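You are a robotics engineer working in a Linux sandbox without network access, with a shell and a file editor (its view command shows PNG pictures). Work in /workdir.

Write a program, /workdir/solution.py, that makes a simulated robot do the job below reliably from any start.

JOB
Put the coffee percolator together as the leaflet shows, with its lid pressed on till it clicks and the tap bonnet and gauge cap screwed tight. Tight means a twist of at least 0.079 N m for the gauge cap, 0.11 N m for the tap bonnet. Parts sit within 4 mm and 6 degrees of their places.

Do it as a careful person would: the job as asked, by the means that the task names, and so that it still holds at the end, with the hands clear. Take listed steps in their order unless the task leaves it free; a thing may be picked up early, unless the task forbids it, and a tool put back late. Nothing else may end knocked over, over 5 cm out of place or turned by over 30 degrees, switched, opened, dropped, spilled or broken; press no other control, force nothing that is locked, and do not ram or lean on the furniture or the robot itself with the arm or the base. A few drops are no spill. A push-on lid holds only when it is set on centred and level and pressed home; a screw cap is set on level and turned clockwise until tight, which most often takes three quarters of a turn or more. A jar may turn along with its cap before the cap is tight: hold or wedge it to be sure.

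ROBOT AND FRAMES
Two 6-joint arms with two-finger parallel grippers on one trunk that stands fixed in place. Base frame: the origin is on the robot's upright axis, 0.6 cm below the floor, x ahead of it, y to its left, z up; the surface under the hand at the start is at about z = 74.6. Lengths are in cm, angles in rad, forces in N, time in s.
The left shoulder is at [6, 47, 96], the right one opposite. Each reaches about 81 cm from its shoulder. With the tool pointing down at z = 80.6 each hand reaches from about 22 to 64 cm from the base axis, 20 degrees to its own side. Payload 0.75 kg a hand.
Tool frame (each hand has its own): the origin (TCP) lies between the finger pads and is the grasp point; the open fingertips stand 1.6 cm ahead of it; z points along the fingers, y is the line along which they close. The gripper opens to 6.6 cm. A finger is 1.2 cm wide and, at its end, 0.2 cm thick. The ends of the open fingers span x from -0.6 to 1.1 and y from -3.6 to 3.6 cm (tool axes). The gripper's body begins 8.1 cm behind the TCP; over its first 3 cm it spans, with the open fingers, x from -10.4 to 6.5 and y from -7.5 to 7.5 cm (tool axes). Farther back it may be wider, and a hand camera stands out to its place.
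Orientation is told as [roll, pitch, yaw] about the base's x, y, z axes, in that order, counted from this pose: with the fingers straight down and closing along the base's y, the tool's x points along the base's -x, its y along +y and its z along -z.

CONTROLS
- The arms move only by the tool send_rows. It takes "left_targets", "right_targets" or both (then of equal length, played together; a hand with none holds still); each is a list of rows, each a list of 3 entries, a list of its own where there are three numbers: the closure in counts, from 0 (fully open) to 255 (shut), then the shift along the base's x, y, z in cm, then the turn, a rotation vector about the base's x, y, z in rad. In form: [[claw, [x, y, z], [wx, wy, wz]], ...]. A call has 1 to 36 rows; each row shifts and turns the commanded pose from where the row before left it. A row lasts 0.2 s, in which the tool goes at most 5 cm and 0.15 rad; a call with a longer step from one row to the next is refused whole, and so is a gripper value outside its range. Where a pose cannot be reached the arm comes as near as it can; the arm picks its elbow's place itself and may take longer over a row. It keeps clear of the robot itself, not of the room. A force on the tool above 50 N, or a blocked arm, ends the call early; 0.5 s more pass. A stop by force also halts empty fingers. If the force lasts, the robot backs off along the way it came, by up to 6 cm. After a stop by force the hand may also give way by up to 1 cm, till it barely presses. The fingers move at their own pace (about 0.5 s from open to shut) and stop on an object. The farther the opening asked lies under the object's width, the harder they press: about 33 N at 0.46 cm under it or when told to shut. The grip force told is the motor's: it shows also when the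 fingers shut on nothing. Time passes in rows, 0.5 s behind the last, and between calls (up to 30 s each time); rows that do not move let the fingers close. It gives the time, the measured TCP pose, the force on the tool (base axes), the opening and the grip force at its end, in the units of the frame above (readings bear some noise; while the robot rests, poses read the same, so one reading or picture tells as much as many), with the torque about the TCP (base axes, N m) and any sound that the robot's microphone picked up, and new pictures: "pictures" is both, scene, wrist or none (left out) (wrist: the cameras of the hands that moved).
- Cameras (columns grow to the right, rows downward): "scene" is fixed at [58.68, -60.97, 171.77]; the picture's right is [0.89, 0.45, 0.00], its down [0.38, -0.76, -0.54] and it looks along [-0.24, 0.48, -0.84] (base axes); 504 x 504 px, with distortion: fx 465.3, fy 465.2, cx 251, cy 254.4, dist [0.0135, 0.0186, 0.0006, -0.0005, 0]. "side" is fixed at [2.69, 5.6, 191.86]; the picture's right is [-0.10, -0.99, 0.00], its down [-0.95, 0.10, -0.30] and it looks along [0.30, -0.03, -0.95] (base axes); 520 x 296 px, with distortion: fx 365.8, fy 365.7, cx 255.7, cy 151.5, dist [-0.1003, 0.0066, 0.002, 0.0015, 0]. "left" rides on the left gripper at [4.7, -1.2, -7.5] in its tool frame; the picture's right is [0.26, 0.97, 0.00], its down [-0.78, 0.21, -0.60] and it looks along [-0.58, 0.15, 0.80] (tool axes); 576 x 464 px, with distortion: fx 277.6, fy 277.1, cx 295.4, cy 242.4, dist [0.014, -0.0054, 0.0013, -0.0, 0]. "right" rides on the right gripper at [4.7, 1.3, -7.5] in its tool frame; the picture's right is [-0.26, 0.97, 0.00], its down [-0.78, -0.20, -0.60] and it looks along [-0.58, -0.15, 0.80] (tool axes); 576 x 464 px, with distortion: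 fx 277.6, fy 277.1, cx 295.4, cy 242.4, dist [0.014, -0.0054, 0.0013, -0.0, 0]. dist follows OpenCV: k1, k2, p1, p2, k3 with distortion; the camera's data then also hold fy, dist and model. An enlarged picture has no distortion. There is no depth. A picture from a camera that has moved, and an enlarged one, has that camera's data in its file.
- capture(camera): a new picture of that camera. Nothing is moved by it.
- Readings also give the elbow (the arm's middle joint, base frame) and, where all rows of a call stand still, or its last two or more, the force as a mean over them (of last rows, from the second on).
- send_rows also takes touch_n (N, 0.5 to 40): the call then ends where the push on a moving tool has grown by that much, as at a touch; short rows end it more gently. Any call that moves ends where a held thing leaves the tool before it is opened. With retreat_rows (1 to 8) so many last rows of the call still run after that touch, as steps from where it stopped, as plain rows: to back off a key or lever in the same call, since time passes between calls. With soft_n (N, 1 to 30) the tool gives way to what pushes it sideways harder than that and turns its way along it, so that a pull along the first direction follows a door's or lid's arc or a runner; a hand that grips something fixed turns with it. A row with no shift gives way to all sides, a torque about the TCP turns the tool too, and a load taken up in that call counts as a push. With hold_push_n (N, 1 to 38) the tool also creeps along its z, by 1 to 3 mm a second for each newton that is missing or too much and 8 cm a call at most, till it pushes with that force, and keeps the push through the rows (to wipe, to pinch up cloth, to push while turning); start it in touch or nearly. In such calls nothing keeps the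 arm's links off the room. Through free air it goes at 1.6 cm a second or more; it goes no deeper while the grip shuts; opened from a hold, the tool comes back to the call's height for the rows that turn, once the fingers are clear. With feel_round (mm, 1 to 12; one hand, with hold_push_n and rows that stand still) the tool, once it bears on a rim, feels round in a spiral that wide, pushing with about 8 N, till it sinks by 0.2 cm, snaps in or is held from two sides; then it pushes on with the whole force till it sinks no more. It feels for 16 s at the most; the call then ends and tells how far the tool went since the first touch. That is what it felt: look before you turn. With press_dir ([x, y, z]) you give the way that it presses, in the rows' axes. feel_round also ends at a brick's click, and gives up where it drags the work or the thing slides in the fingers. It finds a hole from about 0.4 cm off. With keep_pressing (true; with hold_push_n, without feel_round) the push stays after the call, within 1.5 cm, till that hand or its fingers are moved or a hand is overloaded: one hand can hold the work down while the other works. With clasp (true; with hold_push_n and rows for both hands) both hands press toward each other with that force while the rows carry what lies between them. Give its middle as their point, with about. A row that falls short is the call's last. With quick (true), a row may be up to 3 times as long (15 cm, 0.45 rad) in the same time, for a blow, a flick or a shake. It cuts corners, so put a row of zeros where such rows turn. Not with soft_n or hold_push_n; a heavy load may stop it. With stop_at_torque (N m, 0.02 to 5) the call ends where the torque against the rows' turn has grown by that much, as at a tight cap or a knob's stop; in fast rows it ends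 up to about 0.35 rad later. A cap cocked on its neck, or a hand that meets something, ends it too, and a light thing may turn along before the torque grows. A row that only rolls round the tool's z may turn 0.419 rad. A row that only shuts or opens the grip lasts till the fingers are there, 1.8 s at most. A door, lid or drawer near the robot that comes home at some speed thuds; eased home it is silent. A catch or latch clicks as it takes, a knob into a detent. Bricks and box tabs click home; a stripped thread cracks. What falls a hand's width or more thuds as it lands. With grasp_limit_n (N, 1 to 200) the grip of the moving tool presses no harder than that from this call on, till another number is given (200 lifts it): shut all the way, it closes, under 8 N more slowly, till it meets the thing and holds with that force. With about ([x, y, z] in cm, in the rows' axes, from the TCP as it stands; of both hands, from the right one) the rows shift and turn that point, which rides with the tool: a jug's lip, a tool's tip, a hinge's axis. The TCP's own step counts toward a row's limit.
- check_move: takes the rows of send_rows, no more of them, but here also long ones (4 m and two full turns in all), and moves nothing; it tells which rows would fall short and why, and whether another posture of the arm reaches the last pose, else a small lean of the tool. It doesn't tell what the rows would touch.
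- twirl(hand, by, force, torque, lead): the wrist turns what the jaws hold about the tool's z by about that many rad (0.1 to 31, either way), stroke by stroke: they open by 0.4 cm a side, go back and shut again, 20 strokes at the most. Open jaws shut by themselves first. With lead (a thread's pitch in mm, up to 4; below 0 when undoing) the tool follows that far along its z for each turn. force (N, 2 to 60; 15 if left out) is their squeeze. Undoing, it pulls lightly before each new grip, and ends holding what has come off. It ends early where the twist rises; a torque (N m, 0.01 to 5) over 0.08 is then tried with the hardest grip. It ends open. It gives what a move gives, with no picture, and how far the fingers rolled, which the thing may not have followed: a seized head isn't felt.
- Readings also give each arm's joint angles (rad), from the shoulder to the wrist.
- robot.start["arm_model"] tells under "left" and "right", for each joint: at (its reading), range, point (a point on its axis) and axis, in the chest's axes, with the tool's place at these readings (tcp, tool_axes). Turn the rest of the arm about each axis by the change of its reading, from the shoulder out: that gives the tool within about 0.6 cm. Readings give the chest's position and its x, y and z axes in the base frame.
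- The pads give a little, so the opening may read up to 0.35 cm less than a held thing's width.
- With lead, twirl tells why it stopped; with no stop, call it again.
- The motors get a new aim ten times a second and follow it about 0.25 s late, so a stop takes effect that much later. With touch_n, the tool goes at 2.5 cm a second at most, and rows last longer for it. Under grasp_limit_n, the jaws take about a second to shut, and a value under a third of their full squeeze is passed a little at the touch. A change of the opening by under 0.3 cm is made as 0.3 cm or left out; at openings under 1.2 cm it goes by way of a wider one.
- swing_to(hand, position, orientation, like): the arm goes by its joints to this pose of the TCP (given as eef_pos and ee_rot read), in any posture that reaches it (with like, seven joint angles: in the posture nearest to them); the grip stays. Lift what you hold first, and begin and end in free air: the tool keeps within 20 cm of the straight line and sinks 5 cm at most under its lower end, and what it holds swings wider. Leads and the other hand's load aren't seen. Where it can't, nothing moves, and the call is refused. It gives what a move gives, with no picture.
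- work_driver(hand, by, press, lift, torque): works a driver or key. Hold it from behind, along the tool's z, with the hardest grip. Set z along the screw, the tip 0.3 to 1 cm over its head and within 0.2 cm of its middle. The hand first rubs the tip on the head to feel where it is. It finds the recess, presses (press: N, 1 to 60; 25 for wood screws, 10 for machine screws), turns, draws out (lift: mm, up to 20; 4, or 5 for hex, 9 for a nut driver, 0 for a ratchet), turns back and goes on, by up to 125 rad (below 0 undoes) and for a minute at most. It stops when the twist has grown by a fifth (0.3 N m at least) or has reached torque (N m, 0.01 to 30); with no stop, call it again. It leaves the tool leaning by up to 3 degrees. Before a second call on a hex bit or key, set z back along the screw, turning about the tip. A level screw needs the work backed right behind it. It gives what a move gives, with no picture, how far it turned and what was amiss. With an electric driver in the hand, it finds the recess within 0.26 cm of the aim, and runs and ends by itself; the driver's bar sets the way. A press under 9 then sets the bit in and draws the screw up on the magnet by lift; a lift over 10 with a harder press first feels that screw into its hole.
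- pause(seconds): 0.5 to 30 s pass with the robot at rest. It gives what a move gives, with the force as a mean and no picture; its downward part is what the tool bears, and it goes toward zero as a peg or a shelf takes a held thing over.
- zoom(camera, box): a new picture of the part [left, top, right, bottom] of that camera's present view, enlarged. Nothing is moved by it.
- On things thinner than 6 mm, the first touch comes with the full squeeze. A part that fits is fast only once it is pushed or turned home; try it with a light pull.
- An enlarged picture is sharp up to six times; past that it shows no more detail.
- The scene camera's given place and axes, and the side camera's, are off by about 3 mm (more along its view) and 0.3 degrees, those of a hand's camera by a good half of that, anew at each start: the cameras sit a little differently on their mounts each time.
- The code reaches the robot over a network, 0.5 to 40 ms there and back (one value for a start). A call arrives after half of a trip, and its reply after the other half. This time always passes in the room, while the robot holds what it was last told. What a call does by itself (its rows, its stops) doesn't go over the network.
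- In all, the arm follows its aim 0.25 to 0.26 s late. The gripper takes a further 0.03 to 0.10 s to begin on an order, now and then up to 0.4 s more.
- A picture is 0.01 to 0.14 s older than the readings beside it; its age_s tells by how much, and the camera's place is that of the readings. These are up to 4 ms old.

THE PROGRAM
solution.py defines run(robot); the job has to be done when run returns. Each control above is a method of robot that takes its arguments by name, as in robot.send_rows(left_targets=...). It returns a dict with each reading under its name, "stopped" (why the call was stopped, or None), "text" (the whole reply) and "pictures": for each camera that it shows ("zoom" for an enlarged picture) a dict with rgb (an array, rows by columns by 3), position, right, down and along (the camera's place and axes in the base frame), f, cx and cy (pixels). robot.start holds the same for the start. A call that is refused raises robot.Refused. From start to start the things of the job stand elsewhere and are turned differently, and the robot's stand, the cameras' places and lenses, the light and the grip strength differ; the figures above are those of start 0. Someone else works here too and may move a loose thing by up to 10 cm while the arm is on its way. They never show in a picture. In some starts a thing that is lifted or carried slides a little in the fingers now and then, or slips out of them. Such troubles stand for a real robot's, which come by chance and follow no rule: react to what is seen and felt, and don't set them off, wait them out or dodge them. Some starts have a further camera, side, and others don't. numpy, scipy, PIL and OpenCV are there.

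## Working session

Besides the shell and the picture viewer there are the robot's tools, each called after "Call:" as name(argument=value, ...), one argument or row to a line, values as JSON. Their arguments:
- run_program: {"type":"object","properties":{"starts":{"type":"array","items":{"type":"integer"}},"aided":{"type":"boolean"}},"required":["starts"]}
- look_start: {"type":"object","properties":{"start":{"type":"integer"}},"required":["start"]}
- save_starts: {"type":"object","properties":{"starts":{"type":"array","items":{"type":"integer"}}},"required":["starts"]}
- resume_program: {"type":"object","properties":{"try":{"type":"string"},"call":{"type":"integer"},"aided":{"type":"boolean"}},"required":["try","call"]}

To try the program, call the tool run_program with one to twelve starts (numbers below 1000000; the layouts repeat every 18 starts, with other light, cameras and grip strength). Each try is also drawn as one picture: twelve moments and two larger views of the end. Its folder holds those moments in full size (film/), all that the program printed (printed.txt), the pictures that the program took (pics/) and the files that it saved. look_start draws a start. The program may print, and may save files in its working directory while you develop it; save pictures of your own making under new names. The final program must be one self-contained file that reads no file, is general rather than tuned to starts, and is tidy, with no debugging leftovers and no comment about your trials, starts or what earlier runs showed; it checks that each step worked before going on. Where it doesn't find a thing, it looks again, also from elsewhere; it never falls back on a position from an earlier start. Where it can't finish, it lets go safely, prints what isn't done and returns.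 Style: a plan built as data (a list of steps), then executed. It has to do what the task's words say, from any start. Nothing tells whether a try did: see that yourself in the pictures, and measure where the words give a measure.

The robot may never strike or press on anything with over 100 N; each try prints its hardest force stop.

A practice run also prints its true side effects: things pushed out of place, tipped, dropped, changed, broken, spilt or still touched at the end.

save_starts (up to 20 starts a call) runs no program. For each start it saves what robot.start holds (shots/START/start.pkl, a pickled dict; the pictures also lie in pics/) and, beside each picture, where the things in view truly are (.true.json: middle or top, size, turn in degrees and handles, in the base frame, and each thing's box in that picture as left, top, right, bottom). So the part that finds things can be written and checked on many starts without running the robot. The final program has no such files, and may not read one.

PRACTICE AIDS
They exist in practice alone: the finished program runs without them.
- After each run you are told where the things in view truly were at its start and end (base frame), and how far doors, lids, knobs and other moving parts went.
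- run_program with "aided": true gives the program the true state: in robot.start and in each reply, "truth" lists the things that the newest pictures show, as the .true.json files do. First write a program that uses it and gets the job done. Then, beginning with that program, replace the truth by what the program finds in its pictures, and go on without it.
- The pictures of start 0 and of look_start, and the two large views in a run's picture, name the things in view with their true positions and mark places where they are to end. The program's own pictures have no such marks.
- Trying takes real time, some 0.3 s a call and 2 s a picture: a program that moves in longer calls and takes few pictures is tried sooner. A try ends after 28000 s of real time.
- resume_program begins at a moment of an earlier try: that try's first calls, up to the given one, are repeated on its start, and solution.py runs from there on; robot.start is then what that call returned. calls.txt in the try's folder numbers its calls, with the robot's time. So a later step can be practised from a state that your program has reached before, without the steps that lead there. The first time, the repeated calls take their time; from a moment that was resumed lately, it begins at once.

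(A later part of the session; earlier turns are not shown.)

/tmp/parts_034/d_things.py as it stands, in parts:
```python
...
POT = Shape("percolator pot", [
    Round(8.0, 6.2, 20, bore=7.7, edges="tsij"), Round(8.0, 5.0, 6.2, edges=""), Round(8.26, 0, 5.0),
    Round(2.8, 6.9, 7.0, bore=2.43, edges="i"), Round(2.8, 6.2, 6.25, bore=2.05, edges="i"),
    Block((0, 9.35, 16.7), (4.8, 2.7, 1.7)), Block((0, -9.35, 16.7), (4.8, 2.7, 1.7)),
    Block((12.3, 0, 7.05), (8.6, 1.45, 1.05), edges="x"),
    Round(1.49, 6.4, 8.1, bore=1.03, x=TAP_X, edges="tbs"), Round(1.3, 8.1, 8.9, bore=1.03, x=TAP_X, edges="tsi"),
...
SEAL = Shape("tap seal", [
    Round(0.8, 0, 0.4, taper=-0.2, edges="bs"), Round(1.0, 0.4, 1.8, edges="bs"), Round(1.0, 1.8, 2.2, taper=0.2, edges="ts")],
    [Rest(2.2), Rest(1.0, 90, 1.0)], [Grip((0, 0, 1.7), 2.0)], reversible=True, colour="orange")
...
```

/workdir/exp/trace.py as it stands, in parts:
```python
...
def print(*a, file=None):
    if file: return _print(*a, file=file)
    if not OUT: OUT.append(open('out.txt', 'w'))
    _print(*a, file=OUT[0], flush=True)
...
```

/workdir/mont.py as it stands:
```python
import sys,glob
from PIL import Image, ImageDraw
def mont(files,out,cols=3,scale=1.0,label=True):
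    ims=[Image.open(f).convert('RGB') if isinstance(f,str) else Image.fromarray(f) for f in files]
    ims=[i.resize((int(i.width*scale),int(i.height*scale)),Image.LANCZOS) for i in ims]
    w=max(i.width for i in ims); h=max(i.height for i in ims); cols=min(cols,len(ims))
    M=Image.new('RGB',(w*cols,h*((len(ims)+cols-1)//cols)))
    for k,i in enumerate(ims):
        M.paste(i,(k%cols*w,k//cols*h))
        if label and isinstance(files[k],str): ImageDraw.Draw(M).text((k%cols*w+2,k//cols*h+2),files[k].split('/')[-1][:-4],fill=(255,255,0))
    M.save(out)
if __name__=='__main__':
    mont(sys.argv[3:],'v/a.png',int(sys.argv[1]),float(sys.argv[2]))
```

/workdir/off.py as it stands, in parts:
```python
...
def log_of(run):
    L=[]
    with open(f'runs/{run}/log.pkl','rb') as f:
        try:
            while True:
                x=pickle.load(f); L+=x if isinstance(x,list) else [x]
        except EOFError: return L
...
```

```bash
cd /workdir; cat parts/f_planning.py parts/e_search.py
```

```text
# --------------------------------------------------------------------------- keeping clear

HAND_BLOCKS = [Block((0, 0, -9.0), (4.0, 15.0, 3.1)), Block((-0.9, 0, -12), (4.8, 4.0, 6.0)),
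               Block((-4.1, 0, -9.8), (4.4, 4.0, 2.4), -25 * DEG), Block((-8.4, 0, -11.7), (4.4, 5.2, 3.0), -25 * DEG)]


@functools.lru_cache(64)
def hand_points(arm, opening):
    """Points on the outline of a hand in its tool frame."""
    camera = Block((5.2, math.copysign(1.35, arm.mount[1, 3]), -8.2), (1.8, 2.0, 1.8), -37 * DEG)
    edges = [np.linspace(piece[:4], piece[4:], 1 + int(piece[0, 2] - piece[4, 2]), endpoint=False).reshape(-1, 3)
             for piece in finger_pieces(opening)]
    return np.concatenate(edges + [block.points(1.4, faces=True) for block in HAND_BLOCKS + [camera]])


def clearance(arm, q, points, things):
    """The least distance of an arm, with the given points riding on its tool, from the things.

    The points of the hand's body count as balls, so that no thin wall passes between them.
    """
    tool = arm.forward(q)
    outline = carry(tool, points)
    wrist = tool[..., :3, 3] - arm.hand * tool[..., :3, 2]
    links = np.concatenate([np.linspace(wrist + 4 * tool[..., :3, 2], wrist, 2, axis=-2),
                            np.linspace(wrist, arm.elbow(q), 10, axis=-2)], -2)
    hand = (distance_to(things, outline) - 0.55 * (points[:, 2] < -6.9)).min(-1)
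    return np.minimum(hand, 2 * (distance_to(things, links).min(-1) - 3.5))


def cheapest_path(lengths, start, choose_end):
    """The nodes of a graph from the start to the end that is chosen by the costs of getting there; none if cut off."""
    totals, before = csgraph.dijkstra(lengths, directed=False, indices=start, return_predecessors=True)
    way = [choose_end(totals)]
    while way[0] != start and way[0] >= 0:
        way.insert(0, before[way[0]])
    return way if way[0] == start else []


def way_stations(arm, start, goal):
    """Joint angles over and behind the straight way from the start to the goal."""
    for q in np.linspace(start, goal, 5):
        pose, out = arm.forward(q), heading(q[0])
        for up, back, tip in [(3, 0, 0), (7, 0, 0), (7, 5, 0), (12, 1, 0), (17, 4, 0), (17, 4, 0.3), (24, 0, 0),
                              (14, 12, 0), (24, 10, 0), (32, 12, 0), (2, 10, 0)]:
            yield arm.solve(frame(pose[:3, 3] + up * Z - back * out, about(np.cross(out, Z), tip) @ pose[:3, :3]))
        yield arm.solve(backed(pose, APPROACH))
        yield np.array([q[0], -0.35, 1.6, 0, 1.6, q[5]])


def escape(arm, q, room):
    """Joint angles that lead step by step out of a tight place, upward and toward the shoulder."""
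    random = np.random.default_rng(0)
    for stride in np.linspace(0.7, 2.0, 14):
        tries = q + stride * random.uniform(-1, 1, (70, 6)) * [0.03, 0.04, 0.07, 0.1, 0.1, 0.15]
        worth = np.minimum(room(tries), 3) + 0.15 * arm.forward(tries)[:, 2, 3] - 5 * tries[:, 1]
        q = tries[np.argmax(worth + 100 * np.minimum(arm.margin(tries) - 0.02, 0))]
        yield q


def find_way(arm, goal, points, things, table):
    """Joint angles by way of which an arm gets to its goal with room to spare, or None."""
    def room(q):
        return np.minimum(clearance(arm, q, points, things), carry(arm.forward(q), points)[..., 2].min(-1) - table)

    def shortest(stations, spare):
        stations = np.array(stations)
        nodes = np.r_[ends, stations[(arm.margin(stations) > 0) & is_clear(stations, spare)]]
        places = arm.forward(nodes)[:, :3, 3]
        lengths, checked = norm(places[:, None] - places) + 4 * norm(nodes[:, None] - nodes) + 3, set()
        while len(way := cheapest_path(lengths, 0, lambda totals: 1)):
            for a, b in zip(way, way[1:]):
                q = np.linspace(nodes[a], nodes[b], 3 + int(lengths[a, b] / min(spare, 1.2)))
                if (a, b) not in checked and not all(is_clear(q[first::4], spare).all() for first in (2, 0, 1, 3)):
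                    lengths[a, b] = lengths[b, a] = np.inf
                    break
                checked.add((a, b))
            else:
                return nodes[way[1:]]
        return None

    def is_clear(q, spare):
        away = norm(arm.forward(q)[:, None, :3, 3] - arm.forward(ends)[:, :3, 3])
        return room(q) >= np.minimum(spare, (room_at_ends - 0.15 + min(0.12, 0.08 * spare) * away).min(1))

    ends = np.array([arm.joints, goal])
    room_at_ends, stations = room(ends), list(way_stations(arm, *ends))
    way = shortest(stations, 2.5)
    if way is None:
        stations += [q for end in ends for q in escape(arm, end, room)]
    for spare in (1.5, 0.6):
        way = shortest(stations, spare) if way is None else way
    return way


# --------------------------------------------------------------------------- choosing grasps and places

PAD = np.array([0.33, 0, 1.25])
PITCHES, MAX_LEAN = np.arange(-180, 180, 7.5) * DEG, 74 * DEG
TURNS = frame(axes=about(Z, np.arange(0, 360, 15) * DEG))
APPROACH = 6.0


def grasps(grip, pitches, pad=PAD):
    """Poses of the tool in a thing's frame, by pitch about the line of closing and by turn about the thing's axis."""
    axes = about(Z, np.array(grip.turns) * DEG) @ about(Y, pitches)[:, None] @ FINGERS_DOWN
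    return frame(grip.place, axes) @ frame(-pad)


def backed(pose, by):
    return pose @ frame(-by * Z)


def lean(pose):
    return angle_between(pose[..., :3, 2], -Z)


def strain(arm, poses, points, things, table, reserve=1.0):
    """How awkward each pose of the tool is for the arm; infinite where it lacks a reserve of reach or of room."""
    q = arm.solve(poses)
    margin = arm.margin(q)
    usable = (margin > 0.05 * reserve) & (lean(poses) < MAX_LEAN - 0.1 * reserve)
    usable[usable] = (carry(poses[usable], points)[..., 2] + 0.05 * points[:, 2]).min(-1) > table + 0.04
    room = clearance(arm, q[usable], points, things)
    cost = np.full(usable.shape, np.inf)
    awkwardness = 0.5 / np.clip(room, 0.1, 3) + 0.12 / margin[usable] + 0.4 * np.abs(q[usable, 3])
    cost[usable] = np.where(room > 0.3 * reserve - 0.15, awkwardness, np.inf)
    return cost


def worst_strain(arm, stages, *setting):
    """The greatest strain over the stages of each move."""
    cost = np.zeros(stages[0].shape[:-2])
    for poses in stages:
        left = np.isfinite(cost)
        if left.any():
            cost[left] = np.maximum(cost[left], strain(arm, poses[left], *setting))
    return cost


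def picking_strain(arm, thing, grip, grasp, others, table):
    poses, points = thing.pose @ grasp, hand_points(arm, min(grip.width + grip.gape, OPEN))
    stages = poses, backed(poses, APPROACH), shifted(poses, 4 * Z), backed(poses, APPROACH / 2)
    cost = worst_strain(arm, stages, points, others, table) + 10 * np.abs(poses[..., 2, 1])
    left = np.isfinite(cost)
    cost[left] += np.where(thing.shape.distance(carry(grasp[left], points)).min(-1) > 0.05, 0, np.inf)
    return cost


def placing_strain(arm, grip, poses, heights, *setting):
    points = hand_points(arm, grip.width + grip.berth)
    return worst_strain(arm, [shifted(poses, height * Z) for height in heights], points, *setting)


@dataclass
class Carry:
    """A way to take a thing somewhere: the tool's pose in the thing's frame is its grasp."""
    cost: float
    arm: Arm = None
    thing: Thing = None
    grip: Grip = None
    grasp: np.ndarray = None


def pickings(arms, thing, grips, others, table, on_axis=False):
    """For each arm, grip and pitch, the least awkward way to lift the thing, best first; none if the pot covers it."""
    ends, ways = [thing], []
    raised = carry(shifted(thing.pose, np.outer((0, 1.5, 3, 4.5), Z)), thing.shape.points)
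    gaps = distance_to([other for other in others if other.shape is POT], raised).min(1)
    if gaps.min() < min(gaps[0] - 0.3, 0.7):
        return ways
    if thing.shape.reversible and thing.axis[2] < 0.9:
        ends.append(Thing(thing.shape, thing.pose @ frame(thing.shape.height * Z, about(X, math.pi))))
    for arm, end, grip in itertools.product(arms, ends, grips):
        options = grasps(grip, np.zeros(1), PAD * Z) if on_axis else grasps(grip, PITCHES)
        for costs, choices in zip(picking_strain(arm, end, grip, options, others, table), options):
            if np.isfinite(costs.min()):
                ways.append(Carry(costs.min() + 3 / grip.gape, arm, end, grip, choices[costs.argmin()]))
    return sorted(ways, key=lambda way: way.cost)


def plan_carry(ways, goal, drop, others, table):
    """The best of the ways to lift a thing with which it can also be lowered onto the goal from so high above."""
    best = Carry(np.inf)
    for way in ways:
        poses = goal @ TURNS @ way.grasp
        costs = way.cost + 3 * lean(poses) ** 2 + 10 * np.abs(poses[:, 2, 1])
        hopeful = costs < best.cost
        costs = costs[hopeful] + placing_strain(way.arm, way.grip, poses[hopeful], (0, drop, drop / 2), others, table)
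        if costs.min(initial=np.inf) < best.cost:
            best = replace(way, cost=costs.min())
    return best


def free_spots(thing, arms, bench, others):
    """Places on the table with room for the thing, some way apart; the handiest come first."""
    radius = thing.shape.radius
    x, y = np.meshgrid(np.arange(radius + 4, TABLE_DEPTH, 2.0), np.arange(-50, 51, 2.0))
    spots = carry(bench.pose, np.stack([x, y, 0 * x], -1).reshape(-1, 3))
    ring = radius * heading(np.arange(0, math.tau, 0.4))
    points = np.concatenate([share * ring + height * Z for share in (0.3, 1) for height in (0.3, 7, 15)])
    room = distance_to(others, spots[:, None] + points).min(1)
    stretch = np.min([np.abs(norm((spots - arm.shoulder)[:, :2]) - 40) for arm in arms], axis=0)
    costs = np.where(room > 1.5, 0.1 * norm(spots - thing.place) + 0.1 * stretch - room, np.inf)
    chosen = []
    while np.isfinite(costs.min()):
        chosen.append(spots[costs.argmin()])
        costs[norm(spots - chosen[-1]) < 4.5] = np.inf
    return chosen


POT_WALL = np.concatenate([8.3 * heading(np.arange(0, math.tau, 0.15)) + height * Z for height in (0.3, 5, 19)])
POT_FITTINGS = POT.points[norm(POT.points[:, :2]) > 9][::5]


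def crowding(poses, thing, room=8.0):
    """By how much the wall or the tap of the pot in these poses leaves less room round a thing than a hand needs."""
    x, y, _ = np.moveaxis(carry(inverse(poses), thing.middle[None])[..., 0, :], -1, 0)
    extent = norm((carry(thing.pose, thing.shape.points) - thing.middle)[:, :2]).max()
    return np.maximum(room + max(extent - 4, 0) - np.minimum(np.hypot(x, y) - 7, np.hypot(x - np.clip(x, 0, TAP_X), y)), 0)


def pot_route(pot, bench, fixed, loose, shortfall):
    """Poses through which the pot slides to where the shortfall is least and its tap is over the table.

    It crosses loose things only if it must, and stays put if there is little to gain.
    """
    steps = np.meshgrid(np.arange(-17, 4) * 1.5, np.arange(-15, 16) * 1.5, np.arange(-22, 23) * 10 * DEG, indexing="ij")
    states = np.stack(steps, -1)

    def poses_at(values):
        return frame(pot.place + values * [1, 1, 0], about(Z, values[..., 2]) @ pot.pose[:3, :3])

    def room(things):
        fittings = np.array([distance_to(things, carry(slab, POT_FITTINGS)).min(-1) for slab in poses])
        return np.minimum(distance_to(things, carry(poses[:, :, :1], POT_WALL)).min(-1), 0.7 * fittings).ravel()

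    poses, start = poses_at(states), norm(states).argmin()
    from_edge = carry(inverse(bench.pose), poses[..., :3, 3].reshape(-1, 3))[:, 0] - 8.3
    firm, soft = np.minimum(room(fixed), from_edge), room(loose)
    toll = 1 + np.maximum(2.5 - np.minimum(firm, soft), 0) ** 2 + 15 * (soft < 0.9)
    toll[firm < min(0.9, firm[start] - 0.1)] = 1e6
    pairs = cKDTree(states.reshape(-1, 3) / [1.5, 1.5, 10 * DEG]).query_pairs(1.8, output_type="ndarray").T
    lengths = norm(np.subtract(*states.reshape(-1, 3)[pairs]) * [1, 1, 8]) * toll[pairs].mean(0)
    overhang = np.maximum(5 - carry(inverse(bench.pose) @ poses, TAP_X * X[None])[..., 0, 0], 0)
    at_end = 3 * toll + (20 * shortfall(poses) + 4 * overhang + 2 * sum(crowding(poses, thing) ** 2 for thing in loose)).ravel()
    at_end[start] -= 40
    way = cheapest_path(coo_matrix((lengths, pairs), (toll.size,) * 2), start, lambda totals: np.argmin(totals + at_end))
    route = states.reshape(-1, 3)[way]
    route[1:-1] = (route[:-2] + 2 * route[1:-1] + route[2:]) / 4
    return poses_at(route)


def plan_drag(arms, route, riders, others, table):
    """The grasp that takes the pot farthest along its route, and the number of poses it gets through."""
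    best, reached = Carry(np.inf), 0
    pot = Thing(POT, route[0])
    for arm in arms:
        for grip in (grip for grip in POT.grips if distance_to(riders, carry(pot.pose, np.array([grip.place]))) > 2):
            options = grasps(grip, PITCHES[np.abs(PITCHES) < 46 * DEG]).reshape(-1, 4, 4)
            cost = picking_strain(arm, pot, grip, options, riders + others, table) + grip.place[2] / 3 + 3 * options[:, 2, 2]
            for grasp, first in zip(options[np.isfinite(cost)], cost[np.isfinite(cost)]):
                along = placing_strain(arm, grip, route @ grasp, (0, 3), others, table)
                count = int(np.cumprod(along < 3).sum())
                total = first + along[:count].max(initial=0) + (len(route) - count) + 4 * (count < len(route))
                if count > 1 and total < best.cost:
                    best, reached = Carry(total, arm, pot, grip, grasp), count
    return best, reached


# --------------------------------------------------------------------------- finding things on the table

CELL = 0.2
SURE = 0.2


def find_bench(views, arms):
    """The table stands before the robot, some way below its shoulders."""
    below = arms[0].shoulder[2] - 22
    rough = [fit(Thing(BENCH, frame((x, y, below))), views[::2], Leeway((3, 3, 0.8), (0, 0, 0.08)))
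             for x in (24, 32) for y in (-8, 0, 8)]
    return fit(max(rough, key=lambda result: result.share).thing, views, Leeway((0.5, 0.5, 0.4), (0, 0, 0.01)))


def best_views(thing, views, others, count):
    """The views that show the thing largest."""
    def size(view):
        pixels, depth = view.project(points)
        shown = view.shows(pixels)
        for other in others:
            shown &= ~other.hides(view.eye, points)
        return np.mean(shown * view.focal[0] / depth)

    points = carry(thing.pose, thing.shape.points[::1 + len(thing.shape.points) // 40])
    return sorted(views, key=size, reverse=True)[:count]


def resting(shape, rest, spot, yaw):
    """A thing at rest with its middle over a spot of the table."""
    axes = about(Z, yaw) @ about(Y, rest.tilt * DEG)
    return Thing(shape, frame(spot + rest.height * Z - axes[:, 2] * [1, 1, 0] * shape.height / 2, axes))


def resting_leeway(thing, shift, rise):
    """The freedom of a thing that stands or lies on the table."""
    spin = min(0.15, 2 * shift / thing.shape.radius) if thing.shape.period else 0
    if thing.axis[2] > 0.9:
        return Leeway((shift, shift, rise), (0, 0, spin))
    return Leeway((shift, shift, rise), (spin, 0.03, 0.1), frame(thing.middle, about(Z, bearing(thing.axis))))


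def has_its_colour(thing, views):
    """Whether the thing looks orange or black if it should, and not orange otherwise."""
    body = 0.85 * (carry(thing.pose, thing.shape.points) - thing.middle) + thing.middle
    ring = thing.place + (thing.shape.radius + 3) * heading(np.arange(0, math.tau, 0.5))
    inside, outside = [], []
    for view in views:
        for colours, points in ((inside, body), (outside, ring)):
            pixels = view.project(points)[0]
            column, row = pixels[view.shows(pixels)].round().astype(int).T
            colours.extend(view.rgb[row, column])
    if not inside or not outside:
        return False
    red, green, blue = np.median(inside, axis=0)
    if thing.shape.colour == "black":
        return np.percentile(np.max(inside, axis=1), 15) < 0.4 * np.percentile(outside, 70)
    return (red > 1.25 * green and red > 1.6 * blue + 15) == (thing.shape.colour == "orange")


def prolongations(thing):
    """The shifts that prolong a lying rod; unlike a line of the furniture, its edges must not go on there."""
    is_rod = thing.shape.height > 8 and abs(thing.axis[2]) < 0.5
    return np.outer([1, -1] if is_rod else [], (thing.shape.height + 1) * heading(bearing(thing.axis)))


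class TableMap:
    """The table seen from above: the edges on which the views agree, at any height over it."""

    def __init__(self, bench, views):
        self.bench, self.views, self.layers = bench, views, {}
        x, y = np.meshgrid(np.arange(-6, TABLE_DEPTH + 4, CELL), np.arange(-TABLE_WIDTH / 2 - 4, TABLE_WIDTH / 2 + 4, CELL))
        self.points = carry(bench.pose, np.stack([x, y, 0 * x], -1))
        covered = Thing(SURROUNDINGS, bench.pose).hides(1e4 * Z, self.points.reshape(-1, 3)).reshape(x.shape)
        self.on_table = (x > 0) & (np.abs(y) < TABLE_WIDTH / 2) & ~covered

    def edges(self, height):
        """Complex numbers with the clearness of each cell's edge and twice the angle of its normal."""
        if height not in self.layers:
            total, count = 0, 1.0
            for view in self.views:
                pixels, depth = view.project(self.points + height * Z)
                plan = cv2.remap(view.rgb, pixels.astype(np.float32), None, cv2.INTER_LINEAR)
                plan = 16 * np.sqrt(plan.astype(np.float32) + 10)
                slope = (cv2.Scharr(plan, -1, 1, 0) + 1j * cv2.Scharr(plan, -1, 0, 1)) / 32
                weight = view.shows(pixels) * np.minimum(25 / depth, 1.5) ** 2
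                total = total + weight * np.sum(slope ** 2, -1) / (np.sum(np.abs(slope) ** 2, -1) + 150)
                count = count + weight
            self.layers[height] = ndimage.gaussian_filter(total / count, 0.6).astype(np.complex64)
        return self.layers[height]

    def match(self, thing, height):
        """How well the thing's outline from above matches with its middle on each cell."""
        eye = thing.middle + [0.1, 0, 1e4]
        points, directions = thing.outline(eye)
        used = ~thing.hides(eye, points) & ((np.abs(points[:, 2] - height) < 0.05) | (thing.axis[2] < 0.9))
        used &= np.abs(directions[:, 2]) < 0.5
        offsets, wanted = points[used] - thing.middle, -np.exp(2j * bearing(directions[used])) / used.sum()
        beyond = prolongations(thing)
        column, row = np.round(np.concatenate([offsets, *(offsets + beyond[:, None])])[:, :2] / CELL).astype(int).T
        half = max(np.abs(column).max(), np.abs(row).max())
        stamp = np.zeros((2 * half + 1, 2 * half + 1), complex)
        np.add.at(stamp, (row + half, column + half), np.concatenate([wanted] + [-0.35 * wanted] * len(beyond)))
        edges = self.edges(height)
        return cv2.filter2D(edges.real, -1, stamp.real) + cv2.filter2D(edges.imag, -1, stamp.imag)

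    def likely_things(self, shape, rest, free, count):
        yaws = np.arange(0, 360 if rest.tilt else 90 if shape is HOLDER else 1, 10) * DEG
        things = [resting(shape, rest, np.zeros(3), yaw) for yaw in yaws]
        matches = np.array([self.match(thing, rest.outline) * free for thing in things])
        for _ in range(count):
            k, row, column = np.unravel_index(matches.argmax(), matches.shape)
            yield Thing(shape, frame(self.points[row, column], self.bench.pose[:3, :3]) @ things[k].pose)
            matches[np.cos(yaws - yaws[k]) > 0.8, max(row - 8, 0):row + 9, max(column - 8, 0):column + 9] = 0

    def find(self, shape, others):
        """The best match for the shape anywhere on the table where no other thing is."""
        taken = [thing.distance(self.points + height * Z) < 0.5 for thing in others for height in (0.1, 1.0)]
        free = self.on_table & ~ndimage.binary_fill_holes(np.any(taken, axis=0))
        results = []
        for rest in shape.rests:
            for thing in self.likely_things(shape, rest, free, 1 if shape is POT else 4):
                views = best_views(thing, self.views, others, 8)
                result = fit(best_spin(thing, views, others), views, resting_leeway(thing, 0.25, 0.15), others)
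                result.share -= max((fit(Thing(shape, shifted(result.thing.pose, shift)), views, JUST_THERE, others).share
                                     for shift in prolongations(result.thing)), default=0)
                if not has_its_colour(result.thing, views):
                    result.share /= 3
                if rest is not shape.rests[0]:
                    result.share *= 0.75
                results.append(result)
        return max(results, key=lambda result: result.share)


def best_spin(thing, views, others):
    """The thing turned about its own axis as the views suggest."""
    if not thing.shape.period:
        return thing

    def support(turned):
        found = sightings(turned, views, others, turned.place, np.zeros((1, 6)))
        return sum(s.support(np.zeros((1, 1)), 0.3 * step * thing.shape.radius * s.scale)[0] - 0.15 * s.weights.sum()
                   for s in found)

    step = min(0.25, 0.8 / thing.shape.radius)
    spins = frame(axes=about(Z, np.arange(0, thing.shape.period * DEG, step)))
    return max((Thing(thing.shape, pose) for pose in thing.pose @ spins), key=support)
```

```bash
cd /workdir; ls runs | tail -14; cat o s; cat exp/trace.py; grep -n "SEAT\|Trouble" runs/034_start20/out.txt | cut -c1-220 | head -40
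```

```text
030_start9
031_start9
032_start9
033_start9
034_start12
034_start13
034_start14
034_start15
034_start16
034_start17
034_start19
034_start20
034_start24
034_start25
#!/bin/bash
# o RUN_startS from to [pattern to drop]
awk -v a=$2 -v b=$3 '/#[0-9]+ /{match($0,/#[0-9]+/); c=substr($0,RSTART+1,RLENGTH-1)+0} c>=a&&c<=b' runs/$1/out.txt | grep -v "${4:-fit take_hold\|fit check_load}" | tr -s ' ' | sed 's/percolator //; s/ turn \[ *-\?0\. *-\?0\. *-\?0\. *\]//; s/\[ /[/g; s/ T .*in pot//' | cut -c1-170
#!/bin/bash
# s [pattern] : newest batch, lines that match
n=$(ls runs | tail -1 | cut -c1-3); n=${N:-$n}
for d in $(ls -dv runs/${n}_*); do echo "--- $d $(grep '^== ' $d/out.txt | tail -2 | cut -c4-22 | tr '\n' ' ')"; awk -v p="${1:-Trouble|Error}" '/#[0-9]+ /{match($0,/#[0-9]+/); c=substr($0,RSTART,RLENGTH)} $0~p{print (($0~/#[0-9]/)?"":c), $0}' $d/out.txt | tr -s ' ' | sed 's/percolator //g; s/\[ /[/g; s/array//; s/Trouble while trying to//' | cut -c1-${W:-150}; done

import io, base64, traceback, sys
G = globals()
class P_(pickle.Pickler):
    def persistent_id(s, o):
        if isinstance(o, Logged): return '@robot'
        if isinstance(o, (type, Shape)):
            for k, v in list(G.items()):
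                if v is o and (isinstance(o, Shape) or o.__module__ == Shape.__module__): return k
class U_(pickle.Unpickler):
    def persistent_load(s, k): return s.robot if k == '@robot' else G[k]
def dump(x):
    with open('state_%d.pkl' % RB.n, 'wb') as f: P_(f).dump(x)
FITS = []; SHOP = None
def tr(name):
    for n, k, r in RB.log[::-1]:
        for t in r.get('truth') or []:
            if t['name'] == name: return t
def relt(shape):
    T = {n: tr(n) for n in (POT.name, shape.name)}
    if not all(T.values()): return None
    W = true_things(T); return (inverse(W[POT].pose) @ W[shape].pose)[:3, 3], T[shape.name]['tilt']
_fit = fit
def fit(thing, views, leeway, others=()):
    r = _fit(thing, views, leeway, others); who = sys._getframe(1).f_code.co_name
    if (len(views) < 7 or who == 'locate') and (leeway.shifts[0] != 0.04 or r.share < .35):
        print('    #%d fit %s %s share %.2f n %d d %s turn %s' % (RB.n, who, thing.shape.name, r.share, r.expected, r.thing.place - thing.place, rotvec(r.thing.pose[:3, :3] @ thing.pose[:3, :3].T) / DEG))
        cv2.imwrite('fit_%03d_%s.jpg' % (RB.n, thing.shape.name.split()[-1]), np.hstack([drawn(v, [r.thing], others, crop=1.3) for v in views])[..., ::-1])
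    return r
_settle = Body.settle
def settle_(s, arm, goal, point, tol):
    n = RB.n; m = _settle(s, arm, goal, point, tol); print('    #%d settle tol %.3f in %d: %s' % (RB.n, tol, RB.n - n, m)); return m
Body.settle = settle_
_glide = Body.glide
def glide_(s, arm, goal, *a, **k):
    r = _glide(s, arm, goal, *a, **k); who = sys._getframe(1).f_code.co_name
    if who != 'settle':
        p = arm.load.pose if arm.load else frame()
        print('    #%d glide %s miss %s turn %s F %s' % (RB.n, who, (arm.pose @ p - goal @ p)[:3, 3], rotvec(arm.pose[:3, :3] @ goal[:3, :3].T) / DEG, arm.force), ('in pot %s' % (inverse(s.pot.pose) @ arm.pose @ p)[:3, 3]) if arm.load else '')
    return r
Body.glide = glide_
def wrap_(name, after):
    f = G[name]
    def g(*a, **k):
        r = f(*a, **k); after(r, *a); return r
    G[name] = g
wrap_('take_hold', lambda r, shop, plan: print('  #%d hold %s %s pitch %.0f opening %.2f q %s' % (RB.n, plan.arm.side, plan.thing.shape.name, np.arccos(-plan.grasp[2, 2]) / DEG, plan.arm.opening, plan.arm.joints)))
wrap_('check_load', lambda r, shop, arm: print('  #%d load at %s axis %s' % (RB.n, carry(arm.load.pose, np.array([arm.load.grip.place]))[0], arm.load.pose[:3, 2])))
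wrap_('find_on_seat', lambda r, shop, arm, seat, near: print('  #%d SEAT %s' % (RB.n, seat.part.name), r and (r.place - part_at(shop, seat, seat.home).place), r and '%.1f' % (angle_between(r.axis, Z) / DEG), 'true', relt(seat.part)))
wrap_('line_up', lambda r, shop, arm, seat: (dump((shop, STEP, (arm, r))), print('  #%d state lined up' % RB.n)))
wrap_('sink', lambda r, shop, arm, pose, aim, *_: print('  #%d SUNK %s to %.2f aim %.2f off %s' % (RB.n, arm.load.shape.name, r, aim, (held(arm).place - pose[:3, 3])[:2])))
wrap_('calibrate', lambda r, arms, views: print('  met', r, [a.offsets / DEG for a in arms]))
_find = TableMap.find
def find_(s, shape, others):
    r = _find(s, shape, others); t = tr(shape.name); w = t and list(true_things({t['name']: t}).values())[0]
    print('  FIND %s %.2f at %s tilt %.0f' % (shape.name, r.share, r.thing.middle, angle_between(r.thing.axis, Z) / DEG), t and 'off %s' % (r.thing.middle - w.middle)); return r
TableMap.find = find_
_urge = Body.urge
def urge_(s, arm, *a, **k):
    try: return _urge(s, arm, *a, **k)
    finally: print('    #%d urge %s F %s T %s' % (RB.n, sys._getframe(1).f_code.co_name, arm.force, arm.torque), 'in pot %s' % (inverse(s.pot.pose) @ arm.pose @ (arm.load.pose if arm.load else frame(1.6 * Z)))[:3, 3], 'lag', (arm.forward(arm.joints + arm.slack) - arm.pose)[:3, 3])
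Body.urge = urge_
def begin(robot):
    global RB, SHOP, STEP
    RB = Logged(robot); extra = None
    if G.get('STATE'):
        u = U_(io.BytesIO(base64.b64decode(STATE))); u.robot = RB; SHOP, STEP, extra = u.load(); RB.base = BASE
    else: SHOP, STEP = Workshop(RB), 0
    return SHOP, STEP, extra
_survey = Workshop.survey
def survey_(s):
    _survey(s); dump((s, STEP, None)); print('  #%d state surveyed' % RB.n)
Workshop.survey = survey_
_free = free_hands
def free_hands(shop):
    dump((shop, STEP, 'trouble')); print('  #%d state trouble' % RB.n); _free(shop)
def steps(shop, first, last=99):
    global STEP
    for STEP in range(first, min(last + 1, len(PLAN))):
        print('== #%d step %d %s  cpu %.0f mem %d %s' % (RB.n, STEP, PLAN[STEP][0], time.process_time(), __import__('resource').getrusage(0).ru_maxrss / 1024, time.strftime('%H:%M'))); dump((shop, STEP, None))
        if not attempt(shop, *PLAN[STEP]):
            attempt(shop, *PLAN[-1]); _print('FAILED at step', STEP); break
    print('== #%d end' % RB.n); dump((shop, STEP + 1, None))
def show_arms(shop):
    for a in shop.arms: print(a.side, a.offsets / DEG)
_print = print; OUT = []
def print(*a, file=None):
    if file: return _print(*a, file=file)
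    if not OUT: OUT.append(open('out.txt', 'w'))
    _print(*a, file=OUT[0], flush=True)
def run(robot):
    try: main(*begin(robot))
    except Exception: print(traceback.format_exc()[-500:]); _print('#%d' % RB.n, traceback.format_exc().split('\n')[-2])
    finally: RB.save()
def main(shop, step, extra):
    if extra == 'trouble': free_hands(shop); shop.survey()
    steps(shop, step, G.get('LAST', 99))
75:  #82 SEAT pump stem [-0.03  0.03  0.01] 0.1 true (array([0.02, 0.  , 6.05]), 0)
118:  #138 SEAT stem spring [ 0.02 -0.04  0.12] 0.6 true (array([ 0.02,  0.  , 10.58]), 0)
158:  #189 SEAT coffee basket [ 0.07 -0.08  0.03] 0.3 true (array([ 0.06, -0.09, 12.75]), 0)
196:  #240 SEAT water spreader [ 0.01 -0.03  0.  ] 0.0 true (array([ 0.02,  0.  , 17.2 ]), 0)
212:Trouble while trying to press the lid on till it clicks: stopped in row 6 (right hand): the held thing left the tool; the commanded pose is now the measured one
225:  #291 SEAT percolator lid None None true (array([20.02, 10.99,  0.  ]), 0)
263:  #344 SEAT percolator lid [-0.03  0.02  0.02] 0.6 true (array([-0.07, -0.03, 19.2 ]), 0)
321:  #413 SEAT tap seal None None true (array([17.42,  0.01,  8.  ]), 15)
322:Trouble while trying to push the seal into the tap: the tap seal doesn't sit in its place
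336:  #442 SEAT tap seal [0.05 0.15 0.16] 3.0 true (array([17.42,  0.01,  8.  ]), 15)
360:  #470 SEAT tap seal [-0.05 -0.08 -0.09] 9.6 true (array([17.5 ,  0.04,  7.8 ]), 11)
361:Trouble while trying to push the seal into the tap: the tap seal doesn't sit in its place
374:  #498 SEAT tap seal [-0.02 -0.01 -0.12] 8.6 true (array([17.5 ,  0.04,  7.8 ]), 11)
394:  #524 SEAT tap seal [-0.07 -0.   -0.14] 8.6 true (array([17.49,  0.03,  7.8 ]), 9)
395:Trouble while trying to push the seal into the tap: the tap seal doesn't sit in its place
408:  #553 SEAT tap seal [-0.03 -0.05 -0.09] 8.5 true (array([17.49,  0.03,  7.8 ]), 9)
428:  #579 SEAT tap seal [-0.09 -0.07 -0.05] 8.9 true (array([17.49,  0.03,  7.8 ]), 9)
429:Trouble while trying to push the seal into the tap: the tap seal doesn't sit in its place
442:  #608 SEAT tap seal [-0.06 -0.04 -0.08] 8.8 true (array([17.49,  0.03,  7.8 ]), 9)
462:  #633 SEAT tap seal [-0.08 -0.03 -0.17] 7.2 true (array([17.4 , -0.01,  7.7 ]), 8)
463:Trouble while trying to push the seal into the tap: the tap seal doesn't sit in its place
476:  #662 SEAT tap seal [-0.06  0.   -0.19] 7.5 true (array([17.4 , -0.01,  7.7 ]), 8)
496:  #689 SEAT tap seal [-0.08 -0.03 -0.06] 7.6 true (array([17.45,  0.12,  7.8 ]), 8)
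497:Trouble while trying to push the seal into the tap: the tap seal doesn't sit in its place
510:  #718 SEAT tap seal [-0.06 -0.01 -0.06] 7.4 true (array([17.45,  0.12,  7.8 ]), 8)
532:  #747 SEAT tap seal [-0.07 -0.03 -0.05] 7.2 true (array([17.5 ,  0.04,  7.8 ]), 8)
533:Trouble while trying to push the seal into the tap: the tap seal doesn't sit in its place
```

```bash
cd /workdir; cat tl.py chk.py; grep -h "SEAT tap seal" runs/03[04]_*/out.txt | cut -c1-150 | grep -v "7.8 \]), [89]" ; ./o 034_start20 345 470 "fit \|FIND" | head -70
```

```text
"""tl.py run from to name : truth of a thing against the pot"""
from off import *
run,a0,b0,nm=sys.argv[1:]; L=log_of(run); last=None
for n in range(int(a0),int(b0)+1):
    T={t['name']:t for t in L[n][2].get('truth') or []}; s=[t for k,t in T.items() if nm in k]; p=T.get(POT.name)
    if s and p:
        P=true_things({POT.name:p})[POT]; x='%s t%s p%.1f'%(P.local(np.array(s[0]['centre'])).round(1),s[0]['tilt'],p['foot_top_z'][1]-p['foot_top_z'][0]-20)
        if x!=last: print(n,' '.join(x.split()),end='; ')
        last=x
"""chk.py RUN : end state of aided runs, twists, sounds, greatest forces"""
from off import *
for d in sorted(glob.glob('runs/%s_*'%sys.argv[1]),key=lambda s:int(s.split('start')[1])):
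    L=log_of(d[5:]); arms=[Arm(s,L[0][2]) for s in SIDES]; T={}; F=[]; H=[]; seal=[]
    for n,(name,k,r) in enumerate(L):
        for t in r.get('truth') or []:
            T[t['name']]=t
            if t['name']==SEAL.name and POT.name in T: seal.append(round(t['centre'][2]-T[POT.name]['centre'][2]+10-1.1,2))
        if 'left_eef_pos' in r:
            for a in arms: a.read(r); F.append((round(float(norm(a.force))),n))
        if r.get('heard'): H.append('%d:%s'%(n,r['heard'][:14]))
    tw=[]; last=None
    for l in open(d+'/out.txt'):
        if 'urge roll' in l: last=l
        if ' SEAT ' in l and last: tw.append(float(last.split(' T [')[1].split(']')[0].split()[2])); last=None
    print(d[9:],'F',sorted(F)[-3:],'tw',tw,*H)
    if len(sys.argv)>2: print([k for k,_ in itertools.groupby(seal)][-8:])
  #446 SEAT tap seal [ 0.03 -0.06  0.02] 1.3 true (array([17.47, -0.09,  8.  ]), 1)
  #422 SEAT tap seal [0.03 0.08 0.14] 1.1 true (array([17.33,  0.15,  8.2 ]), 1)
  #562 SEAT tap seal [0.05 0.02 0.09] 0.8 true (array([17.5 ,  0.04,  8.  ]), 1)
  #373 SEAT tap seal [0.04 0.   0.1 ] 0.8 true (array([17.48, -0.14,  8.1 ]), 1)
  #556 SEAT tap seal [-0.05  0.08 -0.15] 2.2 true (array([17.45, -0.02,  7.7 ]), 2)
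  #459 SEAT tap seal [ 0.05 -0.02 -0.06] 0.1 true (array([17.63,  0.03,  7.7 ]), 0)
  #437 SEAT tap seal [ 0.01 -0.   -0.05] 1.6 true (array([17.36,  0.  ,  7.8 ]), 1)
  #370 SEAT tap seal [0.   0.04 0.11] 1.1 true (array([17.43,  0.07,  8.  ]), 1)
  #389 SEAT tap seal [0.04 0.05 0.26] 1.5 true (array([17.36, -0.07,  8.1 ]), 2)
  #450 SEAT tap seal [-0.02 -0.05 -0.11] 0.7 true (array([17.58, -0.04,  7.7 ]), 0)
  #413 SEAT tap seal None None true (array([17.42,  0.01,  8.  ]), 15)
  #442 SEAT tap seal [0.05 0.15 0.16] 3.0 true (array([17.42,  0.01,  8.  ]), 15)
  #470 SEAT tap seal [-0.05 -0.08 -0.09] 9.6 true (array([17.5 ,  0.04,  7.8 ]), 11)
  #498 SEAT tap seal [-0.02 -0.01 -0.12] 8.6 true (array([17.5 ,  0.04,  7.8 ]), 11)
  #633 SEAT tap seal [-0.08 -0.03 -0.17] 7.2 true (array([17.4 , -0.01,  7.7 ]), 8)
  #662 SEAT tap seal [-0.06  0.   -0.19] 7.5 true (array([17.4 , -0.01,  7.7 ]), 8)
  #474 SEAT tap seal [-0.08  0.01 -0.13] 1.2 true (array([17.53,  0.05,  7.6 ]), 1)
  #435 SEAT tap seal [-0.01  0.06  0.14] 0.7 true (array([17.38, -0.03,  8.  ]), 0)
 #360 settle tol 0.350 in 1: [0.22 -0.27 0.1 ]
 #362 settle tol 0.100 in 1: [0.05 -0.07 -0.03]
 #364 hold left tap seal pitch 52 opening 1.82 q [-0.72 0.7 1.93 -1.36 0.92 2.49]
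 #365 glide pick_up miss [-0.1 -0.09 -0.07] turn [-0.6 -0.05 -0.3 ] F [1.31 -1.79 -1.63] in pot [-8.45 -10.18 3.94]
 #366 load at [0.29 0.01 1.35] axis [-0.79 0. -0.61]
 #371 load at [0.29 0.01 1.36] axis [-0.79 0. -0.61]
 #373 state lined up
 #374 glide engage miss [-0.14 -0.09 -0.2 ] turn [-0.11 0. -0.33] F [-0.21 0.09 0.61] in pot [17.64 -0.09 10.9 ]
 #375 urge sink F [-0.11 -0.32 0.81] [17.53 0. 10.76] lag [-0.27 0.17 -1.14]
 #376 urge sink F [0.13 -0.69 0.84] [17.52 0. 10.44] lag [-0.27 0.18 -1.13]
 #377 urge sink F [-0.1 -0.17 0.64] [17.51 0.02 10.07] lag [-0.29 0.2 -1.06]
 #378 urge sink F [-0.01 1.07 0.82] [17.44 -0.07 9.59] lag [-0.24 0.12 -0.89]
 #379 urge sink F [-0.01 1.18 0.93] [17.46 -0.04 9.33] lag [-0.25 0.12 -0.89]
 #380 urge sink F [-0.34 1.39 0.62] [17.47 -0.03 9.1 ] lag [-0.25 0.11 -0.94]
 #381 urge sink F [-0.99 4.27 1.06] [17.38 0.02 8.6 ] lag [-0.32 0.05 -0.71]
 #382 urge sink F [-0.37 4.45 2.6 ] [17.5 0.09 8.55] lag [-0.35 0.13 -0.96]
 #383 urge sink F [-0.36 2.73 3.78] [17.52 0.15 8.52] lag [-0.44 0.17 -1.27]
 #384 urge sink F [-1.05 4.39 4.7 ] [17.53 0.17 8.52] lag [-0.49 0.23 -1.64]
 #385 urge stir F [0.59 -0.27 5.63] [17.67 0.17 8.14] lag [-0.45 0.35 -1.27]
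 #386 urge sink F [0.49 0.79 5.53] [17.66 0.18 8.13] lag [-0.5 0.44 -1.66]
 #387 urge sink F [1.13 -2.81 5.58] [17.66 0.15 8.13] lag [-0.52 0.52 -1.91]
 #387 SUNK tap seal to 8.13 aim 8.00 off [0.08 -0.2 ]
 #388 urge stir F [0.67 0.97 7.3 ] [17.59 0.06 7.89] lag [-0.47 0.45 -1.67]
 #389 urge push F [0.56 -1.35 7.39] [17.59 0.06 7.89] lag [-0.5 0.59 -2.16]
 #390 urge stir F [1.33 -0.96 8.7 ] [17.64 0.14 7.91] lag [-0.55 0.67 -2.19]
 #391 urge push F [1.21 -5.39 8.99] [17.64 0.14 7.91] lag [-0.59 0.79 -2.68]
 #392 urge stir F [0.56 -2.58 9.65] [17.62 -0.06 7.88] lag [-0.42 0.73 -2.66]
 #393 urge push F [0.33 2.14 10.15] [17.61 -0.07 7.9 ] lag [-0.46 0.86 -3.17]
 #394 urge stir F [-0.14 2.75 10.04] [17.68 -0.21 7.84] lag [-0.28 0.89 -3.11]
 #395 urge push F [0.03 -1.58 10.45] [17.7 -0.2 7.83] lag [-0.32 1.06 -3.58]
 #396 urge stir F [0.12 1.54 9.53] [17.69 -0.25 7.82] lag [-0.26 1.04 -3.57]
 #397 urge push F [-0.01 0.14 9.84] [17.69 -0.25 7.82] lag [-0.3 1.2 -4.05]
 #398 urge stir F [-0.17 2.89 8.98] [17.65 -0.16 7.87] lag [-0.36 1.21 -4.1 ]
 #399 urge push F [-0.66 1.16 9.09] [17.65 -0.16 7.87] lag [-0.4 1.36 -4.59]
 #400 urge stir F [-0.28 0.28 10.11] [17.57 0.08 7.93] lag [-0.57 1.4 -4.62]
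 #401 urge push F [-0.07 -4.11 9.69] [17.57 0.08 7.93] lag [-0.62 1.55 -5.11]
 #402 send_rows left hand out of reach, approached as far as the arm can: row 18 (row 18: the arm would meet the robot's body; short by 0.3 cm and 0.017 rad)
 #402 urge stir F [-0.3 -4. 8. ] [17.51 0.17 7.98] lag [0. 0. 0.]
 #403 urge push F [0.37 -4.7 7.88] [17.51 0.17 7.98] lag [-0.04 0.13 -0.5 ]
 #405 glide let_go miss [-0.4 0.79 -2.9 ] turn [3.26 1.16 0.78] F [-0.37 -1.92 -2.66] 
 #413 SEAT tap seal None None true (array([17.42, 0.01, 8. ]), 15)
Trouble while trying to push the seal into the tap: the tap seal doesn't sit in its place
 #413 state trouble
 #435 state surveyed
 #442 SEAT tap seal [0.05 0.15 0.16] 3.0 true (array([17.42, 0.01, 8. ]), 15)
 #445 settle tol 0.350 in 1: [0.04 -0.05 -0.08]
 #447 settle tol 0.100 in 1: [-0.09 -0.02 -0.06]
 #449 hold right tap seal pitch 8 opening 1.84 q [0.94 0.11 2.2 -0. 0.74 0.26]
 #450 urge stir F [-0.74 -1.28 4.94] [17.39 0.02 7.88] lag [-0.1 -0.31 -0.47]
 #451 urge push F [-0.06 -0.99 6.38] [17.39 0.02 7.88] lag [-0.15 -0.37 -0.58]
 #452 urge stir F [-1.29 -1.32 7.06] [17.38 -0.04 7.86] lag [-0.1 -0.4 -0.55]
 #453 urge push F [-0.43 -0.7 6.63] [17.38 -0.04 7.87] lag [-0.15 -0.47 -0.67]
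 #454 urge stir F [-0.01 0.9 3.87] [17.37 -0.12 7.81] lag [-0.09 -0.51 -0.61]
 #455 urge push F [-0.16 0.21 4.88] [17.37 -0.12 7.81] lag [-0.13 -0.57 -0.72]
 #456 urge stir F [-0.77 -1.61 7.79] [17.44 -0.19 7.73] lag [-0.05 -0.54 -0.64]
 #457 urge stir F [-0.41 -0.64 4.58] [17.48 -0.17 7.69] lag [-0.05 -0.5 -0.6 ]
 #458 urge stir F [0.46 -1.21 6.91] [17.56 -0.18 7.66] lag [-0.01 -0.45 -0.57]
 #459 urge stir F [-1.88 -1.17 6.3 ] [17.54 -0.37 7.67] lag [0.15 -0.53 -0.58]
 #460 urge stir F [-0.76 -1.28 5.83] [17.56 -0.36 7.67] lag [0.15 -0.52 -0.58]
 #462 glide let_go miss [0.03 0.15 0.25] turn [0.21 0.11 -0.1 ] F [-0.26 -0.22 -1.55] 
 #470 SEAT tap seal [-0.05 -0.08 -0.09] 9.6 true (array([17.5 , 0.04, 7.8 ]), 11)
Trouble while trying to push the seal into the tap: the tap seal doesn't sit in its place
 #470 state trouble
```

```bash
cd /workdir; python3 tl.py 034_start20 364 530 seal; echo; for s in 12 13 14 15 16 19 24 25; do grep "hold .* tap seal\|SEAT tap seal" runs/034_start$s/out.txt | cut -c1-110; python3 - <<EOF
from off import *
L=log_of('034_start$s')
o=[]
for n,(a,b,r) in enumerate(L):
    T={t['name']:t for t in r.get('truth') or []}
    if SEAL.name in T and POT.name in T: o.append((round(T[SEAL.name]['centre'][2]-T[POT.name]['centre'][2]+10-1.1,1),T[SEAL.name]['tilt']))
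print($s,[k for k,_ in itertools.groupby(o)][-7:])
EOF
done
```

```text
364 [ -8.6 -10.2 1.1] t0 p0.0; 365 [ -8.5 -10.2 5.1] t1 p0.0; 367 [ -9. -11.3 17. ] t1 p0.0; 368 [ -7.5 -14. 24.8] t43 p0.0; 369 [14.5 -1.9 29.9] t1 p0.0; 370 [17.4 -0.1 13.3] t1 p0.0; 374 [17.6 -0. 12. ] t0 p0.0; 375 [17.5 0. 11.9] t0 p0.0; 376 [17.5 0. 11.6] t0 p0.0; 377 [17.5 0. 11.2] t0 p0.0; 378 [17.4 -0. 10.7] t0 p0.0; 379 [17.4 -0. 10.5] t0 p0.0; 380 [17.4 -0. 10.2] t0 p0.0; 381 [17.4 0.1 9.7] t1 p0.0; 382 [17.5 0.1 9.7] t1 p0.0; 383 [17.5 0. 9.7] t1 p0.0; 385 [17.6 0.1 9.3] t1 p0.0; 388 [17.5 -0.1 9. ] t0 p0.0; 389 [17.5 -0.2 9. ] t0 p0.0; 390 [17.5 0. 9. ] t0 p0.0; 391 [17.4 0. 9. ] t0 p0.0; 392 [17.6 -0.1 9. ] t0 p0.1; 393 [17.6 -0.1 9. ] t0 p0.0; 394 [17.5 0. 9. ] t0 p0.2; 395 [17.6 -0. 8.9] t0 p0.3; 396 [17.6 -0. 8.9] t1 p0.3; 398 [17.5 0. 9. ] t2 p0.2; 400 [17.5 -0.2 9.1] t4 p0.1; 402 [17.5 -0.1 9.1] t4 p0.0; 404 [17.5 0. 8.8] t5 p0.5; 405 [17.3 0.1 9.5] t24 p0.0; 407 [17.4 0. 9.1] t15 p0.0; 452 [17.3 -0. 9.1] t15 p0.0; 454 [17.5 -0.1 9. ] t15 p0.0; 456 [17.4 0.1 8.9] t13 p0.0; 457 [17.5 0.1 8.9] t12 p0.0; 458 [17.4 0.1 8.9] t12 p0.0; 459 [17.4 0.1 8.9] t11 p0.0; 460 [17.5 0. 8.9] t11 p0.0; 507 [17.4 -0. 8.9] t10 p0.0; 508 [17.4 -0.1 8.9] t10 p0.0; 509 [17.4 -0. 8.9] t10 p0.0; 511 [17.5 0. 8.9] t10 p0.0; 512 [17.5 0. 8.9] t9 p0.0; 513 [17.4 0.1 8.9] t9 p0.0; 514 [17.4 0. 8.9] t9 p0.0; 516 [17.5 0. 8.9] t9 p0.0; 
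  #516 hold right tap seal pitch 8 opening 1.76 q [0.71 0.62 1.68 0.18 0.79 1.78]
  #556 SEAT tap seal [-0.05  0.08 -0.15] 2.2 true (array([17.45, -0.02,  7.7 ]), 2)
12 [(7.9, 0), (7.8, 0), (7.7, 0), (7.7, 1), (7.7, 2), (7.7, 1), (7.7, 0)]
  #420 hold right tap seal pitch 0 opening 1.74 q [ 0.64  0.52  1.84 -0.01  0.78  0.63]
  #459 SEAT tap seal [ 0.05 -0.02 -0.06] 0.1 true (array([17.63,  0.03,  7.7 ]), 0)
13 [(7.6, 1), (7.7, 0), (7.6, 0), (7.7, 0), (7.6, 0), (7.7, 0), (7.6, 0)]
  #394 hold right tap seal pitch 0 opening 1.79 q [0.1  0.35 2.23 0.   0.57 0.02]
  #437 SEAT tap seal [ 0.01 -0.   -0.05] 1.6 true (array([17.36,  0.  ,  7.8 ]), 1)
14 [(7.8, 0), (7.7, 0), (7.6, 0), (7.7, 0), (7.6, 0), (7.7, 0), (7.6, 0)]
  #327 hold right tap seal pitch 0 opening 1.75 q [ 0.82  0.5   1.89 -0.01  0.75 -1.63]
  #370 SEAT tap seal [0.   0.04 0.11] 1.1 true (array([17.43,  0.07,  8.  ]), 1)
15 [(7.7, 0), (7.6, 0), (7.7, 0), (7.6, 0), (7.7, 0), (7.6, 0), (7.7, 0)]
  #348 hold right tap seal pitch 0 opening 1.80 q [ 0.03  0.39  2.18  0.    0.58 -0.  ]
  #389 SEAT tap seal [0.04 0.05 0.26] 1.5 true (array([17.36, -0.07,  8.1 ]), 2)
16 [(8.0, 1), (8.0, 0), (7.9, 0), (7.8, 0), (7.7, 0), (7.6, 0), (7.7, 0)]
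  #400 hold right tap seal pitch 8 opening 1.77 q [0.18 0.36 2.23 0.05 0.69 0.14]
  #450 SEAT tap seal [-0.02 -0.05 -0.11] 0.7 true (array([17.58, -0.04,  7.7 ]), 0)
19 [(7.8, 1), (7.7, 1), (7.7, 0), (7.7, 1), (7.7, 0), (7.6, 1), (7.7, 0)]
  #432 hold right tap seal pitch 0 opening 1.79 q [ 0.65  0.54  1.82 -0.01  0.77  0.61]
  #474 SEAT tap seal [-0.08  0.01 -0.13] 1.2 true (array([17.53,  0.05,  7.6 ]), 1)
24 [(8.3, 1), (8.2, 1), (8.1, 1), (8.0, 1), (7.9, 1), (7.7, 1), (7.6, 1)]
  #389 hold right tap seal pitch 0 opening 1.76 q [ 1.04  0.64  1.68 -0.01  0.82 -2.11]
  #435 SEAT tap seal [-0.01  0.06  0.14] 0.7 true (array([17.38, -0.03,  8.  ]), 0)
25 [(7.9, 0), (7.8, 0), (7.7, 0), (7.6, 0), (7.7, 0), (7.6, 0), (7.7, 0)]
```

```bash
cd /workdir; python3 mont.py 2 0.8 runs/034_start20/fit_413_seal.jpg runs/034_start20/fit_442_seal.jpg runs/034_start20/fit_470_seal.jpg runs/034_start20/fit_747_seal.jpg
```

```text
(no output)
```

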